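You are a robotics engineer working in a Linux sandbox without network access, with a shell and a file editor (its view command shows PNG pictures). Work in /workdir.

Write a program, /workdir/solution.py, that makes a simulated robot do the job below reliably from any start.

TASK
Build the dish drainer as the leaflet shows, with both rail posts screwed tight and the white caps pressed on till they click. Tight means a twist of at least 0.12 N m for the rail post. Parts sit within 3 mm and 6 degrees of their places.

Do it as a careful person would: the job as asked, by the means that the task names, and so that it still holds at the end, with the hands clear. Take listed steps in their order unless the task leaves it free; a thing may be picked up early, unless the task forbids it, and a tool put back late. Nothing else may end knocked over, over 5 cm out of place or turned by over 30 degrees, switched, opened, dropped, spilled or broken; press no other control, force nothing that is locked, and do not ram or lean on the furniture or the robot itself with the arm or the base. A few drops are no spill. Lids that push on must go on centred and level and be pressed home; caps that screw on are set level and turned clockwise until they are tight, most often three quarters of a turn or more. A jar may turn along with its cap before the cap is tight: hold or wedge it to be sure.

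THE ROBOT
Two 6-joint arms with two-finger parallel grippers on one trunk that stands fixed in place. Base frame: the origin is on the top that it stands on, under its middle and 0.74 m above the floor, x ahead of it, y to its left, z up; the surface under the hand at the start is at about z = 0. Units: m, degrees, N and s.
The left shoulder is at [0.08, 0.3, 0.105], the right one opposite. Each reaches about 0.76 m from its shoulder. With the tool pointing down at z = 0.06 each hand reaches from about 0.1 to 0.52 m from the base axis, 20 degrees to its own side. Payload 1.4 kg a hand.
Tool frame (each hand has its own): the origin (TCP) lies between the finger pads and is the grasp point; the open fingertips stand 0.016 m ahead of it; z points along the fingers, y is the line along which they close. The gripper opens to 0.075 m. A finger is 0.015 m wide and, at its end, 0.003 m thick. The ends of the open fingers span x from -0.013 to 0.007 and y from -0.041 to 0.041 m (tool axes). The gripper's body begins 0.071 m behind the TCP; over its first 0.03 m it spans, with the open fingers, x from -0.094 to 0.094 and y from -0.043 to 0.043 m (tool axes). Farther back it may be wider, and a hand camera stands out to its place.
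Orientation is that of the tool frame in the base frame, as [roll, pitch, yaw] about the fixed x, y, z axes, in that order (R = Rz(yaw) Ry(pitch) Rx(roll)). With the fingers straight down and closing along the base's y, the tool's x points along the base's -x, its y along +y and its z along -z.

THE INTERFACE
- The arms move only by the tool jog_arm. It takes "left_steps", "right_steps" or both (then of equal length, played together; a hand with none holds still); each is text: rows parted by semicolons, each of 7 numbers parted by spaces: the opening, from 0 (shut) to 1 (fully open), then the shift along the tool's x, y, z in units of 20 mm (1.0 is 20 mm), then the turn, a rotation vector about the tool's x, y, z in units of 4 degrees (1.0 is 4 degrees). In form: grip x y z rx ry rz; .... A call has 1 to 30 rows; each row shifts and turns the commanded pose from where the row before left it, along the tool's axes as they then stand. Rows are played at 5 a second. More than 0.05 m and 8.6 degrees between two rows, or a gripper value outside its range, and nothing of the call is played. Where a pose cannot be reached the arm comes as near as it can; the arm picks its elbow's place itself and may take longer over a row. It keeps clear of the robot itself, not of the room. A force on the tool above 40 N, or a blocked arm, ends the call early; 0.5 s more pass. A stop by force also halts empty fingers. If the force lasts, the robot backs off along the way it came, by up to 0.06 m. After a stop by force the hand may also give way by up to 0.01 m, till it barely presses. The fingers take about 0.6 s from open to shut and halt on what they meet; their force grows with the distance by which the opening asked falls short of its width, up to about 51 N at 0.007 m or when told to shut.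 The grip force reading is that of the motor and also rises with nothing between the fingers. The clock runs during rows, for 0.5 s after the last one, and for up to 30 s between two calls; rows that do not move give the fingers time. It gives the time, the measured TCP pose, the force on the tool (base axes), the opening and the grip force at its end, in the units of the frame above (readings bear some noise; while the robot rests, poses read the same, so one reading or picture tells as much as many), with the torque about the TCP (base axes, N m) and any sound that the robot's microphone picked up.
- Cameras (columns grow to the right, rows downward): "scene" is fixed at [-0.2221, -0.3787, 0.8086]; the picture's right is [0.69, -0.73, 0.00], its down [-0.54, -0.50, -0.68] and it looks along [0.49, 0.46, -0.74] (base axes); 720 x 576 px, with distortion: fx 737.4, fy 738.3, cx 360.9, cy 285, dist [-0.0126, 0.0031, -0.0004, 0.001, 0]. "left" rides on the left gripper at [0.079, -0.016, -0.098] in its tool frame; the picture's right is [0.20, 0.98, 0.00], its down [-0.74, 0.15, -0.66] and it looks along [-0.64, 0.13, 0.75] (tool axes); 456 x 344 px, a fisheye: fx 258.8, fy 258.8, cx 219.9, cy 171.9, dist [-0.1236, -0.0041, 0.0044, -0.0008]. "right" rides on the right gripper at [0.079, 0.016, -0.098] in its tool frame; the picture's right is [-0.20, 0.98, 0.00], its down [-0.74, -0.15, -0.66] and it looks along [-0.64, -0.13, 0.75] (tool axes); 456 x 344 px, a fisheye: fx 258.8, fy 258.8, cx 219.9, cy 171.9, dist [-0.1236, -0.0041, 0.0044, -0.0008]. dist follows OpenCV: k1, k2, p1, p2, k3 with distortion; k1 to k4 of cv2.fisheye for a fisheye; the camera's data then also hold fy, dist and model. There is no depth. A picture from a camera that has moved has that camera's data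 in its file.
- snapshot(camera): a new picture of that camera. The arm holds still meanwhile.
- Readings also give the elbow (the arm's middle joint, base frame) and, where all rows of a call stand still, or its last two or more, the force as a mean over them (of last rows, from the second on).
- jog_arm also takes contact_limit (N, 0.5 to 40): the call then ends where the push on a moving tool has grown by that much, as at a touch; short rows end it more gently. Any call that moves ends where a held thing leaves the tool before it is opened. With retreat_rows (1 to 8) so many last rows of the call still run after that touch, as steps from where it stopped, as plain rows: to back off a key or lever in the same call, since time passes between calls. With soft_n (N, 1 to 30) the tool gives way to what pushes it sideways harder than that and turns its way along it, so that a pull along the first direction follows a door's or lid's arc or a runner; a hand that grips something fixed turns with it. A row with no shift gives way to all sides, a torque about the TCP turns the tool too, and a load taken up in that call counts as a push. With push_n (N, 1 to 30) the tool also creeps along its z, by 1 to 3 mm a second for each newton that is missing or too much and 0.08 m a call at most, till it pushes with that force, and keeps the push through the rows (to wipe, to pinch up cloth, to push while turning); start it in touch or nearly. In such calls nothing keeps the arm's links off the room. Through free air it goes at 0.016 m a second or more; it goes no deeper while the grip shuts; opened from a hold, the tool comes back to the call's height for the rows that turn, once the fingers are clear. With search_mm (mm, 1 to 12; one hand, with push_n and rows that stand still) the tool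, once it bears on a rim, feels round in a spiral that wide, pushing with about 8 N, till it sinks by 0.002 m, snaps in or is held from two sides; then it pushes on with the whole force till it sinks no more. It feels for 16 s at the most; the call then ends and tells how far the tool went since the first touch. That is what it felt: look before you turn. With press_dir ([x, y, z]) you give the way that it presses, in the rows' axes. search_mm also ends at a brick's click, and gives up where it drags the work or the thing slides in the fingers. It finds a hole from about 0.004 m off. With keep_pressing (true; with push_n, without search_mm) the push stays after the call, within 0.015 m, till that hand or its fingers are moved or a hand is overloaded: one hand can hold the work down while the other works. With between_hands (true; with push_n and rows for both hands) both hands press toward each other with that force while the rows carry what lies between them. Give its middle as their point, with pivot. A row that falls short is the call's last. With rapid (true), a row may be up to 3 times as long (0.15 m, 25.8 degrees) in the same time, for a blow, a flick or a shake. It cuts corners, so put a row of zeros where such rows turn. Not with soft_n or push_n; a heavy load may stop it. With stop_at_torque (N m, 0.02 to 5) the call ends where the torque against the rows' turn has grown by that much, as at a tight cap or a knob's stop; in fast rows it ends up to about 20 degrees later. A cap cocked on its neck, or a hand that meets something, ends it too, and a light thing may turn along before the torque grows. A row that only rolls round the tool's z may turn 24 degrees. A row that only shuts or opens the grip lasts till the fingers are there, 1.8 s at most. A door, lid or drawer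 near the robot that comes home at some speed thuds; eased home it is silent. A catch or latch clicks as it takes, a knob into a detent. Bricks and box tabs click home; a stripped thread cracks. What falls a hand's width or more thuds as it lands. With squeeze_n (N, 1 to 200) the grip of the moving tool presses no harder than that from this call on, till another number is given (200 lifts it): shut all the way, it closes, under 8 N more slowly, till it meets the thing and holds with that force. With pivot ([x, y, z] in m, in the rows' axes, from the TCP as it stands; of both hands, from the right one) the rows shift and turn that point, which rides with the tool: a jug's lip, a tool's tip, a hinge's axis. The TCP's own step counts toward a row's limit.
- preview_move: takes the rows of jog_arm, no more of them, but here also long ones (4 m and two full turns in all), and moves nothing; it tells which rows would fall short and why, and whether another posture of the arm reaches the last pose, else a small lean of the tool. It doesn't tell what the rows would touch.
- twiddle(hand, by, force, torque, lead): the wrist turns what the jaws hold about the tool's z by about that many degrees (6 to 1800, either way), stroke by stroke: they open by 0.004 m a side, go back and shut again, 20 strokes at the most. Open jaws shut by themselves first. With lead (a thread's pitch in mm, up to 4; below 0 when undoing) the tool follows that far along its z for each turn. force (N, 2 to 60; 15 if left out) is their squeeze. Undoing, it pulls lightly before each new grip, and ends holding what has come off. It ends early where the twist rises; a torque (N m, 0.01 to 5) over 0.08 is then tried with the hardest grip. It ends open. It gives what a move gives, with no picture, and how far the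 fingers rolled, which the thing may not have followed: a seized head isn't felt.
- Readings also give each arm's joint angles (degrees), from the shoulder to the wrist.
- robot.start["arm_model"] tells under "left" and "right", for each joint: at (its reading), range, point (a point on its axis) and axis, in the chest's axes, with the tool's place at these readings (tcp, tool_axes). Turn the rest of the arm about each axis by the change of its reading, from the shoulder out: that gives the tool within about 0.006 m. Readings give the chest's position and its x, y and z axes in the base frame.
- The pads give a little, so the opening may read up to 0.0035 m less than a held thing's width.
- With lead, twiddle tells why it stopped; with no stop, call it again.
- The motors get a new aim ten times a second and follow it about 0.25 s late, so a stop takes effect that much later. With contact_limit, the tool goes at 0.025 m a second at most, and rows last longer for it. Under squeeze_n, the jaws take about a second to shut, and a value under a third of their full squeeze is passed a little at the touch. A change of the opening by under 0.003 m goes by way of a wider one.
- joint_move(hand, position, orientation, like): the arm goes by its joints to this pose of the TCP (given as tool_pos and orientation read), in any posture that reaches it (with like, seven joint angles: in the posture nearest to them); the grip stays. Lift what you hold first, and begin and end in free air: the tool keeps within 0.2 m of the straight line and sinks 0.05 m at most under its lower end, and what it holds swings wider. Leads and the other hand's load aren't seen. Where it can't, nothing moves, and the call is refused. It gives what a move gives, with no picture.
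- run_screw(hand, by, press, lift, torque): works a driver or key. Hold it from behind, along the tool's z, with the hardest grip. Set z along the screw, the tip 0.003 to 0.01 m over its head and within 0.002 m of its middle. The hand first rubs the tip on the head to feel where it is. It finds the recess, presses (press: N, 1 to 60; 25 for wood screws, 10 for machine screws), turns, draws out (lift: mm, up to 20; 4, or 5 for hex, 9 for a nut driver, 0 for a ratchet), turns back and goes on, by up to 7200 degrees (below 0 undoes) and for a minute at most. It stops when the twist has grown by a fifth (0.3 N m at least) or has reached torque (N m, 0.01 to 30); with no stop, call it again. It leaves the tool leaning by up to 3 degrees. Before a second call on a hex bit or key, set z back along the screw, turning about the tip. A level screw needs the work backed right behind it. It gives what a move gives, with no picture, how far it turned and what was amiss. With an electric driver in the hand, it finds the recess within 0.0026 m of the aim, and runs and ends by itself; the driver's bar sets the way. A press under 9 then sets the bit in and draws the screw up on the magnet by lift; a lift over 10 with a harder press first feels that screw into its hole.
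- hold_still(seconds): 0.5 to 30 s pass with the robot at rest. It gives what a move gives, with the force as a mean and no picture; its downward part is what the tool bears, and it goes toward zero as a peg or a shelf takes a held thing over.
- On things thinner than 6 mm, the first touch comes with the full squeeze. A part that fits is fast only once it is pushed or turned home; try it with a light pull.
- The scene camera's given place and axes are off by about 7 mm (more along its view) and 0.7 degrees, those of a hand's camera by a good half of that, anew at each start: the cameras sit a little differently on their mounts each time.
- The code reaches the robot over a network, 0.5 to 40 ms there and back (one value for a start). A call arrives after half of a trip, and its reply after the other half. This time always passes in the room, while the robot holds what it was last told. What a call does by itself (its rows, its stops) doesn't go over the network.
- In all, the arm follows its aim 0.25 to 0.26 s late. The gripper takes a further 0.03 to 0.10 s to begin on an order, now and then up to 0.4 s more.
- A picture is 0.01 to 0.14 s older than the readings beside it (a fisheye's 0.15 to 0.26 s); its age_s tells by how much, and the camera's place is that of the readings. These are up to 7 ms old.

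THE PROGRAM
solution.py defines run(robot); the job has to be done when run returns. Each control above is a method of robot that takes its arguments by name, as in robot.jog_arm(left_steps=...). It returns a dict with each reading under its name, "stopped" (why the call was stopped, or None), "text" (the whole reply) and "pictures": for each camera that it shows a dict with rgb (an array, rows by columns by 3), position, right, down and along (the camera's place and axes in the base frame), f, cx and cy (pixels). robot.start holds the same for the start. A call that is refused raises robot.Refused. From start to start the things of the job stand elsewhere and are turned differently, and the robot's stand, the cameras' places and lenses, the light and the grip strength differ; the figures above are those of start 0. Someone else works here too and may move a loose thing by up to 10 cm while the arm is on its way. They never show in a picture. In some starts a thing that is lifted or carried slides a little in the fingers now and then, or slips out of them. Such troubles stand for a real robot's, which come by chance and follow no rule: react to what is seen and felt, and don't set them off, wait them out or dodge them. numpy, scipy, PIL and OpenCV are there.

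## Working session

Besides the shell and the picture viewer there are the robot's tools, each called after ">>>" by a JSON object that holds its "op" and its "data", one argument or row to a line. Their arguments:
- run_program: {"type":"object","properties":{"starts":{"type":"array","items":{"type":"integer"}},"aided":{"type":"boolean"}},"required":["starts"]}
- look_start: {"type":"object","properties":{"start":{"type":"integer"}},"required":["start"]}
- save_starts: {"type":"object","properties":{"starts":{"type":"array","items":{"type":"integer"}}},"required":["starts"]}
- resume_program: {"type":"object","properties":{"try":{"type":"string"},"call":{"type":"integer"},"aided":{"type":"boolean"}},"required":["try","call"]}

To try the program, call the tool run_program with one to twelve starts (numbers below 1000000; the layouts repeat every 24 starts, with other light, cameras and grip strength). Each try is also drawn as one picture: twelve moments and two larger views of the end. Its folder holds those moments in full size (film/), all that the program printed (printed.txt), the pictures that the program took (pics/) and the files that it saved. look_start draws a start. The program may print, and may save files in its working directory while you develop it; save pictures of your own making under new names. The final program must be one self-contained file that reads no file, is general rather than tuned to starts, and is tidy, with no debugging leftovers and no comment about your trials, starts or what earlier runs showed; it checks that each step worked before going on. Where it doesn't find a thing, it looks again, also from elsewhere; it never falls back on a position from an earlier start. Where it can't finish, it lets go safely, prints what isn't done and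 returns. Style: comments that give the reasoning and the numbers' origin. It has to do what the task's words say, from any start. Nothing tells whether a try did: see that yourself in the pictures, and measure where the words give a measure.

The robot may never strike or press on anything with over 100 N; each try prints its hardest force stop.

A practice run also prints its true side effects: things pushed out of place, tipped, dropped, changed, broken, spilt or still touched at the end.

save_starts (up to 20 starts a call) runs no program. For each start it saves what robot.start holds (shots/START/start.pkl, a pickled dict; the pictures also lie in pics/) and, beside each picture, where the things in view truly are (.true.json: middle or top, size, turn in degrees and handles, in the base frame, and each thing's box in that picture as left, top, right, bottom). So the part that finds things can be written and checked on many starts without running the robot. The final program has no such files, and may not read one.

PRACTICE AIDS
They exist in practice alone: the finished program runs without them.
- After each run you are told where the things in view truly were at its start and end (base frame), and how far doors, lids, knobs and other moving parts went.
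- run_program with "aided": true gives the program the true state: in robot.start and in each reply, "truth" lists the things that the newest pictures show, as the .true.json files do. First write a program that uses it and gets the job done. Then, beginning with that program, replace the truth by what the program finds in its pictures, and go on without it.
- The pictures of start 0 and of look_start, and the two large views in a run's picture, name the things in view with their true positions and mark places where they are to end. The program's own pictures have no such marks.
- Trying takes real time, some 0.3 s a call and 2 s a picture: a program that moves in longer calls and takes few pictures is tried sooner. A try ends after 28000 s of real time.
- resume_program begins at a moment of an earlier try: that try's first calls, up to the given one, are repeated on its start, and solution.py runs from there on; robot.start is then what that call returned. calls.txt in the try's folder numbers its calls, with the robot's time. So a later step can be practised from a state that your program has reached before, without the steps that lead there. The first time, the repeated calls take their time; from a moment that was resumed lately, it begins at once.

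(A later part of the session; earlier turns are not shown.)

```bash
cd /workdir && wc -l src/* && cat build.sh
```

```text
Run 026 (starts 0,1,2,4,5,6,7,10,17,22): 7/10 complete (17: rail, 1 and 5: a cap). /tmp/src_026
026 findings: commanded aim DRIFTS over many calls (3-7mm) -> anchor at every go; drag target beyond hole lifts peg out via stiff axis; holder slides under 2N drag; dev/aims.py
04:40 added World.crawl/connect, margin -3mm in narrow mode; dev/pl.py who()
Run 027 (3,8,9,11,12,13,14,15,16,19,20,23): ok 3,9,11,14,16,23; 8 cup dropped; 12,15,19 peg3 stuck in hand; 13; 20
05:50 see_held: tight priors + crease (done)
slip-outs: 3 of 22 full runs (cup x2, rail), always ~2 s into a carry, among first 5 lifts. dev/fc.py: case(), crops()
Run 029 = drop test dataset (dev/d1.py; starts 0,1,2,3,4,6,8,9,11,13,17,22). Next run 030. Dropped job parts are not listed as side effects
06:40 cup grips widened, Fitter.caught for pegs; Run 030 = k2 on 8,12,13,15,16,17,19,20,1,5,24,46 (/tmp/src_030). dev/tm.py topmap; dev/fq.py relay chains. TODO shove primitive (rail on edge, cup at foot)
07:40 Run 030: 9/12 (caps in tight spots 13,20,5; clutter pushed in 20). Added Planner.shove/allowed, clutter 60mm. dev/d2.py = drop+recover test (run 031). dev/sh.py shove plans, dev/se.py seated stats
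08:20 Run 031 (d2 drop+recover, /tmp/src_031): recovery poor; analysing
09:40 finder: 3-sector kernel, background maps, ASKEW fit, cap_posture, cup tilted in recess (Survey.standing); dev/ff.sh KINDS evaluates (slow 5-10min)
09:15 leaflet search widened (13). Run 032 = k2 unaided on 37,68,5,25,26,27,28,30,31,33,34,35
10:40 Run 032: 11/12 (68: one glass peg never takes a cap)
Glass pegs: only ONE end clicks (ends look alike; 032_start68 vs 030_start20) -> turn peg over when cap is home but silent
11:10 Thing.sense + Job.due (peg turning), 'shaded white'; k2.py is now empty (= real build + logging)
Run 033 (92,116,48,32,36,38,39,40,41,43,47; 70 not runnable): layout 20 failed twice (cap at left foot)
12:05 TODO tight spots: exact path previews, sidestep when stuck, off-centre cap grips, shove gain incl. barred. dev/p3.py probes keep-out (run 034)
    96 src/10_geom.py
   151 src/20_view.py
   314 src/30_arm.py
   154 src/40_base.py
   201 src/50_parts.py
   225 src/60_world.py
   268 src/70_find.py
   288 src/75_survey.py
   280 src/80_plan.py
   325 src/85_fit.py
   114 src/90_job.py
  2416 total
#!/bin/sh
cd /workdir; if [ -n "$1" ]; then cat src/*.py dev/logwrap.py "$@" > solution.py; else cat src/*.py > solution.py; fi; python3 -m py_compile solution.py
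```

```bash
cd /workdir && cat src/30_arm.py
```

```text
# ---------------------------------------------------------------- the arms
# Joints here: azimuth, shoulder, elbow, wrist pitch, side tilt (0 when straight), roll.

DOWN = pose(turn=np.diag([-1.0, 1.0, -1.0]))
MAX_OPENING = 75 * MM
LINK_RADIUS, LINK_BALLS = 45 * MM, 9
PARKED = np.array([0, -25, 45, 70, 0, 0]) * DEG     # the hand high over its own side of the table
# Each joint is a spring toward its aim (N m per radian). Friction holds it back by a fixed angle and by a share of its
# load, as if a force acted at the hand's middle; a little of the hand's weight is not carried; damping holds a joint
# back by a share of what it covers in a row. All of this comes from comparing aims with readings.
STIFFNESS = np.array([80, 80, 80, 10, 10, 10.0])
FRICTION = np.array([0.32, 0.0, 0.05, 0.45, 0.62, 0.55]) * DEG
LOAD_FRICTION, SAG = np.array([0, 4.1, 4.1, 1.0, 1.0, 0]), 0.45      # N
HAND_MIDDLE = np.array([-0.04, 0, -0.11])
LAG = np.array([0.3, 0.3, 0.3, 0.75, 0.75, 0.75])
TURN_BACK = np.array([0.35, 0.9, 0.9, 0.8, 0.8, 0.8])      # the share of its friction at which a joint turns back
# One finger's edges in mm (tool x, distance from its pad's face, tool z), fitted to hand camera pictures:
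# down the sloping far side, round the tip, and up the outside of the straight near side.
FINGER = np.array([(-56.4, 2.6, -43.8), (-17.2, -0.1, -0.9), (-4.2, -0.2, 13.8), (5.2, 0.0, 14.2),
                   (7.0, 2.1, 14.7), (7.1, 7.1, -13.5), (7.1, 21.6, -48.5), (4.1, 25.8, -52.2)]) * MM
FINGER_SAMPLES = (8, 5, 2, 1, 6, 8, 3)
# What makes the true hand differ from the one that is read, with the likely size of each: joint zeros,
# sag of four joints under gravity, link lengths, the foot's place and lean, the hand's place and lean.
ERROR_SPREAD = np.r_[np.array([1, 1.5, 1.5, 2.5, 2.5, 2.5]) * DEG, [1.0 * DEG] * 4, [2 * MM] * 3,
                     [6 * MM] * 3, [0.7 * DEG] * 2, [1 * MM] * 3, [0.25 * DEG] * 2]


def tool_pose(position, azimuth, pitch):
    """The hand pointing down, then pitched so that its fingers point toward the azimuth; the jaws stay level."""
    return pose(position) @ spin(2, azimuth) @ spin(1, -np.asarray(pitch)) @ DOWN


def finger_outline(opening):
    points, tangents, outward = [], [], []
    for side in (1, -1):
        corners = (FINGER + [0, opening / 2, 0]) * [1, side, 1]
        middle = np.array([-4 * MM, side * (opening / 2 + 4 * MM), -15 * MM])
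        for a, b, count in zip(corners, corners[1:], FINGER_SAMPLES):
            points.append(np.linspace(a, b, count + 2)[1:-1])
            tangents.append(np.tile(unit(b - a), (count, 1)))
            outward.append(unit(points[-1] - middle))
    return np.concatenate(points), np.concatenate(tangents), np.concatenate(outward)


def finger_balls():
    """Balls (x, distance from the pad's face, z, radius) that cover one finger, a wedge that thickens upward."""
    levels = [(13, -6, 2.5), (6, -11, 2.5), (-2, -18, 2.7), (-10, -25, 3.3), (-19, -33, 4.7), (-30, -44, 7),
              (-43, -56, 10), (-58, -94, 13)]
    return np.array([(x, r, z, r) for z, far, r in levels
                     for x in np.linspace(far + r, 7 - r, int((7 - far - 2 * r) / max(1.8 * r, 8.5)) + 2)]) * MM


FINGER_BALLS = finger_balls()
# The rest of the hand in mm, measured in pictures of it: body, motor, cable box and the camera's stalk.
HAND_BALLS = np.array([(x, y, -74, 17) for x in (-79, -55, -32, -8) for y in (-28, 0, 28)]
                      + [(-44, 0, z, 34) for z in (-110, -145, -180)] + [(-84, 0, -98, 18)]
                      + [(x, 0, -120, 12) for x in (0, 20, 40, 60)]) * MM


def row(step, opening):
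    numbers = np.r_[min(opening / MAX_OPENING, 1), step[:3, 3] / 0.02, turn_of(step) / (4 * DEG)]
    return " ".join(f"{number:.5f}" for number in numbers)


class Setback(Exception):
    """A step did not work out; the caller may look again and retry."""


class Arm:
    """One arm: its geometry, its calibration, and the calls that move it."""

    def __init__(self, robot, side):
        self.robot, self.side = robot, side
        model = robot.start["arm_model"][side]
        points = np.array(model["point"]) + robot.start["chest position"]
        at, ranges = np.array(model["at"]) * DEG, np.array(model["range"]) * DEG
        self.foot = np.r_[points[0, :2], 0.0]
        self.shoulder = shift(norm((points[1] - points[0])[:2]), 0, points[1, 2])
        upper, fore = points[3] - points[1], points[4] - points[3]
        tilt_axis = np.array(model["axis"][5])
        wrist = points[5] + tilt_axis * (tilt_axis @ (points[4] - points[5]))
        self.lengths = np.array([norm(upper), norm(fore), norm(wrist - points[4])])
        self.elbow_bend = np.arccos(unit(fore)[2]) - at[1] - at[3]
        self.reach = pose(np.array(model["tool_axes"]) @ (model["tcp"] - wrist + robot.start["chest position"]))
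        self.limits = np.array([np.sort(ranges[0] * model["axis"][0][2]), ranges[1], ranges[3], ranges[4],
                                ranges[5] - np.pi / 2, ranges[6]])
        # Rows are poses, so keep off the straight elbow and the sideways wrist, where poses leave joints open.
        self.limits[2, 0], self.limits[4] = 12 * DEG - self.elbow_bend, (-70 * DEG, 70 * DEG)
        self.error = np.zeros(len(ERROR_SPREAD))
        self.held, self.strain, self.clicked = None, np.zeros(6), False
        self.note(robot.start)
        self.mount = inverse(self.read) @ View(robot.start["pictures"][side]).pose
        self.aim, self.opening = self.q.copy(), MAX_OPENING

    def frames(self, q, longer=np.zeros(3)):
        """Poses of the shoulder, elbow, wrist pitch joint, wrist centre and tool."""
        q, (upper, fore, hand) = np.moveaxis(np.asarray(q), -1, 0), self.lengths + longer
        shoulder = pose(self.foot) @ spin(2, q[0]) @ self.shoulder @ spin(1, q[1])
        elbow = shoulder @ shift(z=upper) @ spin(1, q[2] + self.elbow_bend)
        knuckle = elbow @ shift(z=fore) @ spin(1, q[3] - self.elbow_bend - np.pi)
        wrist = knuckle @ shift(z=-hand)
        return shoulder, elbow, knuckle, wrist, wrist @ spin(0, q[4]) @ spin(2, q[5]) @ DOWN @ self.reach

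    def solve(self, T):
        """The joints at which the tool reads T; not-a-number where that is out of reach."""
        W = T @ inverse(self.reach) @ DOWN
        centre = W[..., :3, 3] - self.foot
        azimuth = np.arctan2(centre[..., 1], centre[..., 0])
        R = spin(2, -azimuth) @ W
        lean = np.arctan2(R[..., 0, 2], R[..., 2, 2])
        tilt, roll = -np.arcsin(np.clip(R[..., 1, 2], -1, 1)), np.arctan2(R[..., 1, 0], R[..., 1, 1])
        upper, fore, hand = self.lengths
        out = norm(centre[..., :2]) + hand * np.sin(lean) - self.shoulder[0, 3]
        up = centre[..., 2] + hand * np.cos(lean) - self.shoulder[2, 3]
        cosine = (out ** 2 + up ** 2 - upper ** 2 - fore ** 2) / (2 * upper * fore)
        bend = np.arccos(np.where(np.abs(cosine) < 1, cosine, np.nan))
        shoulder = np.arctan2(out, up) - np.arctan2(fore * np.sin(bend), upper + fore * np.cos(bend))
        elbow = bend - self.elbow_bend
        return np.stack([azimuth, shoulder, elbow, wrap(lean + np.pi - shoulder - elbow), tilt, roll], -1)

    def true_pose(self, q, error=None):
        """Where the tool really is when the joints read q."""
        e = self.error if error is None else error
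        shoulder, elbow, knuckle, wrist, tool = self.frames(q)
        weight = apply(tool, HAND_MIDDLE)
        sag = np.zeros(np.shape(q))
        for joint, frame, axis, span in ((1, shoulder, 1, 0.3), (2, elbow, 1, 0.3), (3, knuckle, 1, 0.1),
                                         (4, wrist, 0, 0.06)):
            lever = np.cross(weight - frame[..., :3, 3], -EZ)
            sag[..., joint] = e[5 + joint] * (lever * frame[..., :3, axis]).sum(-1) / span
        stand = pose(self.foot) @ nudge(np.r_[e[13:18], 0]) @ pose(-self.foot)
        return stand @ self.frames(q + e[:6] + sag, e[10:13])[-1] @ nudge(np.r_[e[18:23], 0])

    def joints_for(self, T):
        """The joint readings that put the tool really at T."""
        wanted = T
        for _ in range(4):
            q = self.solve(wanted)
            wanted = wanted @ inverse(self.true_pose(q)) @ T
        return self.solve(wanted)

    def room(self, q):
        """The angle left to the nearest joint limit; very negative out of reach."""
        return np.nan_to_num(np.minimum(q - self.limits[:, 0], self.limits[:, 1] - q).min(-1), nan=-9.0)

    def balls(self, q, opening):
        """Centres and radii of balls that cover the arm; those of the links come first."""
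        shoulder, elbow, knuckle, wrist, _ = self.frames(q + self.error[:6])
        fingers = FINGER_BALLS + [0, opening / 2, 0, 0]
        camera = np.r_[apply(self.mount, -0.017 * EZ), 0.024]
        hand = np.r_[[camera], HAND_BALLS, fingers, fingers * [1, -1, 1, 1]]
        links = [apply(shoulder, np.outer([0.2], EZ)), apply(elbow, np.outer(np.linspace(0, self.lengths[1], 6), EZ)),
                 apply(wrist, np.outer([0.04, 0.075], EX))]
        return (np.concatenate(links + [apply(self.true_pose(q), hand[:, :3])], -2),
                np.r_[[LINK_RADIUS] * 7, 0.036, 0.036, hand[:, 3]])

    def rates(self, q, point):
        """How a point that rides with the tool shifts with each joint."""
        places = apply(self.frames(q + 1e-5 * np.eye(7, 6, -1))[-1], point)
        return (places[1:] - places[0]).T / 1e-5

    def give(self, point):
        """How far a point of the tool gives way for each newton on it, as a matrix in base axes."""
        rates = self.rates(self.q, point)
        return rates @ (rates / STIFFNESS).T

    @property
    def pose(self):
        return self.true_pose(self.q)

    def note(self, reply):
        self.angles, self.posture = reply[self.side + "_orientation"], reply[self.side + "_joint angles"]
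        self.read = pose(reply[self.side + "_tool_pos"], Rotation.from_euler("xyz", self.angles, degrees=True).as_matrix())
        self.q = self.solve(self.read)
        self.width = reply[self.side + "_gripper_width"]
        self.twist = reply[self.side + "_wrist_torque"][2]
        self.clicked |= "snap" in (reply.get("heard") or "")
        self.force, self.reply = np.array(reply[self.side + "_ft_force"]), reply  # trace
        return reply

    def grips(self, kind):
        """Whether the shut jaws stand as far apart as such a thing is wide; the pads give by about 1.5 mm."""
        return abs(self.width + 1.5 * MM - kind.width) < 3 * MM

    def rows(self, path, opening=None):
        """The jog rows that lead the aim through these joint angles, one row for each unless it is too long."""
        if opening is not None:
            self.opening = opening
        rows = []
        for q in path:
            step = inverse(self.frames(self.aim)[-1]) @ self.frames(q)[-1]
            count = int(max(norm(step[:3, 3]) / 0.04, norm(turn_of(step)) / (8 * DEG))) + 1
            T = self.frames(np.linspace(self.aim, q, count + 1))[-1]
            rows += [row(step, self.opening) for step in inverse(T[:-1]) @ T[1:]]
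            self.aim = np.array(q)
        return rows

    def allows(self, path, opening):
        """Asks the robot whether it would follow a path, which it may refuse near its own body."""
        steps = inverse(self.frames(self.aim)[-1]) @ self.frames(self.aims(path, path[0])[0])[-1]
        return not any("no clear posture" in self.robot.preview_move(**{self.side + "_steps": row(step, opening)})["text"]
                       for step in steps[::-1])

    def jog(self, rows, **options):
        for first in range(0, len(rows), 30):
            reply = self.note(self.robot.jog_arm(**{self.side + "_steps": ";".join(rows[first:first + 30])}, **options))
            if reply["stopped"] or "out of reach" in reply["text"]:
                self.aim, self.strain = self.q.copy(), np.zeros(6)
                self.anchor()
                raise Setback(f"the {self.side} arm was held up ({reply['stopped'] or 'out of reach'})")

    def loads(self, q):
        """By what angles friction holds each joint back there, and by what angles weight bends it."""
        lever = self.rates(q, HAND_MIDDLE)[2] / STIFFNESS
        sag = SAG * lever
        if self.held:
            sag += self.held.kind.weight * self.rates(q, apply(self.held.local, self.held.kind.middle))[2] / STIFFNESS
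        return FRICTION + LOAD_FRICTION * np.abs(lever), sag

    def within_limits(self, path, point):
        """Where a path passes the wrist's limits a little, the hand stays askew, with a point of the tool in place."""
        if self.room(path).min() < -8 * DEG:
            raise Setback(f"the {self.side} hand cannot reach there")
        kept = np.clip(path, *(self.limits + [DEG, -DEG]).T)
        for k in np.flatnonzero((kept != path).any(1)):
            rates = self.rates(kept[k], point)
            kept[k, :3] += np.linalg.pinv(rates[:, :3], 0.1) @ rates @ (path[k] - kept[k])
        return kept

    def aims(self, path, last, way=0, forces=np.zeros(3), point=np.zeros(3)):
        """Aims that run ahead of a path by the joints' friction and lag, and by the strain of their springs, which is also given."""
        aims = []
        for q, following, force in zip(path, np.r_[path[1:], path[-1:]], np.broadcast_to(forces, (len(path), 3))):
            (friction, sag), moves = self.loads(q), np.abs(q - last) > 0.1 * DEG
            way, last = np.where(moves, np.sign(q - last), way), np.where(moves, q, last)
            strain = sag + force @ self.rates(q, point) / STIFFNESS
            aims.append(np.clip(q + way * friction + LAG * (following - q) + strain, *self.limits.T))
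        return aims, strain

    def move(self, path, still=0, forces=np.zeros(3), point=np.zeros(3)):
        """Leads the joints through a path, a row for each entry, while a point of the tool pushes with these forces."""
        way = np.clip((self.aim - self.strain - self.q) / (self.loads(self.q)[0] + 1e-6), -1, 1)
        aims, self.strain = self.aims(self.within_limits(path, point), self.q, way, forces, point)
        self.jog(self.rows(aims + aims[-1:] * still))

    def settle(self, path, point):
        """Follows a path through free air, then corrects by the readings till a point of the tool is where it should be.

        A joint that has to turn back gets less than its full friction added, so that it stops short rather than beyond.
        """
        self.move(path, still=1, point=point)
        q, friction = self.within_limits(path, point)[-1], self.loads(path[-1])[0]
        for count in range(3):
            miss = q - self.q
            trace('      settle', count, self.rates(q, point) @ miss * 1000, miss / DEG)
            if norm(self.rates(q, point) @ miss * [1, 1, 0.3]) < 0.8 * MM:
                break
            pull = np.maximum(np.sign(miss) * (self.aim - self.strain - self.q), TURN_BACK * friction)
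            aim = np.where(np.abs(miss) > 0.08 * DEG, q + self.strain + np.sign(miss) * pull, self.aim)
            self.jog(self.rows([np.clip(aim, *self.limits.T)] * 2))

    def grip(self, opening, **options):
        """Sets the jaws. The springs are slackened first, or the hand would jump as it lets go."""
        self.strain = SAG * self.rates(self.q, HAND_MIDDLE)[2] / STIFFNESS
        self.jog(self.rows([self.q + self.strain]) + self.rows([self.aim] * 2, opening), **options)

    def anchor(self):
        """Sets the aim to where the arm is. Rows are relative, so the aim drifts by millimetres over many calls."""
        with suppress(self.robot.Refused):
            reply = self.robot.joint_move(hand=self.side, position=self.read[:3, 3].tolist(),
                                          orientation=self.angles, like=self.posture)
            self.aim, self.strain = self.q.copy(), np.zeros(6)
            self.note(reply)

    def view(self, picture, width):
        """A picture of this hand's camera with the calibrated pose, and with the gripper blanked out."""
        view = View(picture)
        view.arm, view.q, view.pose = self, self.q, self.mount
        for side in (1, -1):
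            rim = (np.r_[FINGER, [(0.007, 0.028, -0.075), (-0.08, 0, -0.075)]] + [0, width / 2, 0]) * [1, side, 1]
            pad = np.array([(0.007, 0, 0.014), (0.007, 0, -0.075)]) + [0, side * width / 2, 0]
            for corners in (rim, np.r_[pad, rim[[8, 7, 6, 5, 4]]], np.r_[pad, rim[[9, 0, 1, 2]]]):
                edge = np.linspace(corners, np.roll(corners, -1, 0), 6, axis=1).reshape(-1, 3)
                polygon = [np.round(view.project(edge)).astype(np.int32)]
                cv2.polylines(cv2.fillPoly(view.open, polygon, 0), polygon, True, 0, 5)
        body = view.project(np.linspace((0.007, -0.075, -0.059), (0.007, 0.075, -0.059), 20))
        cv2.fillPoly(view.open, [np.r_[body, body[[-1, 0]] + [0, 400]].astype(np.int32)], 0)
        view.pose = self.pose @ self.mount
        return view

    def look(self):
        reply = self.robot.snapshot(camera=self.side)
        self.clicked |= "snap" in (reply.get("heard") or "")
        return self.view(reply["pictures"][self.side], self.width)

    def find_mount(self, picture):
        """Finds how the camera really sits on the hand, from where the fingers show in its picture."""
        view = View(picture)
        view.pose = inverse(self.read) @ view.pose
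        dark = -np.log(view.smooth.max(2) + 10)
        points, tangents, outward = finger_outline(self.width)

        def moved(x):
            return pose(view.eye) @ nudge(x) @ pose(-view.eye)

        shifts = grid(*[np.arange(-12, 12.1, 1.2) * MM] * 3)
        start = shifts[contrast(view, (points, tangents, outward), shifts, dark).argmax()]
        x, _, hits = fit_edges(view, lambda x: (apply(moved(x), points), tangents, outward),
                               [4 * MM] * 3 + [0.25 * DEG] * 3, dark, (3, 2, 1.5), np.r_[start, 0, 0, 0])
        if hits.mean() > 0.7:
            self.mount = inverse(moved(x)) @ view.pose
        return hits.mean() > 0.7
```

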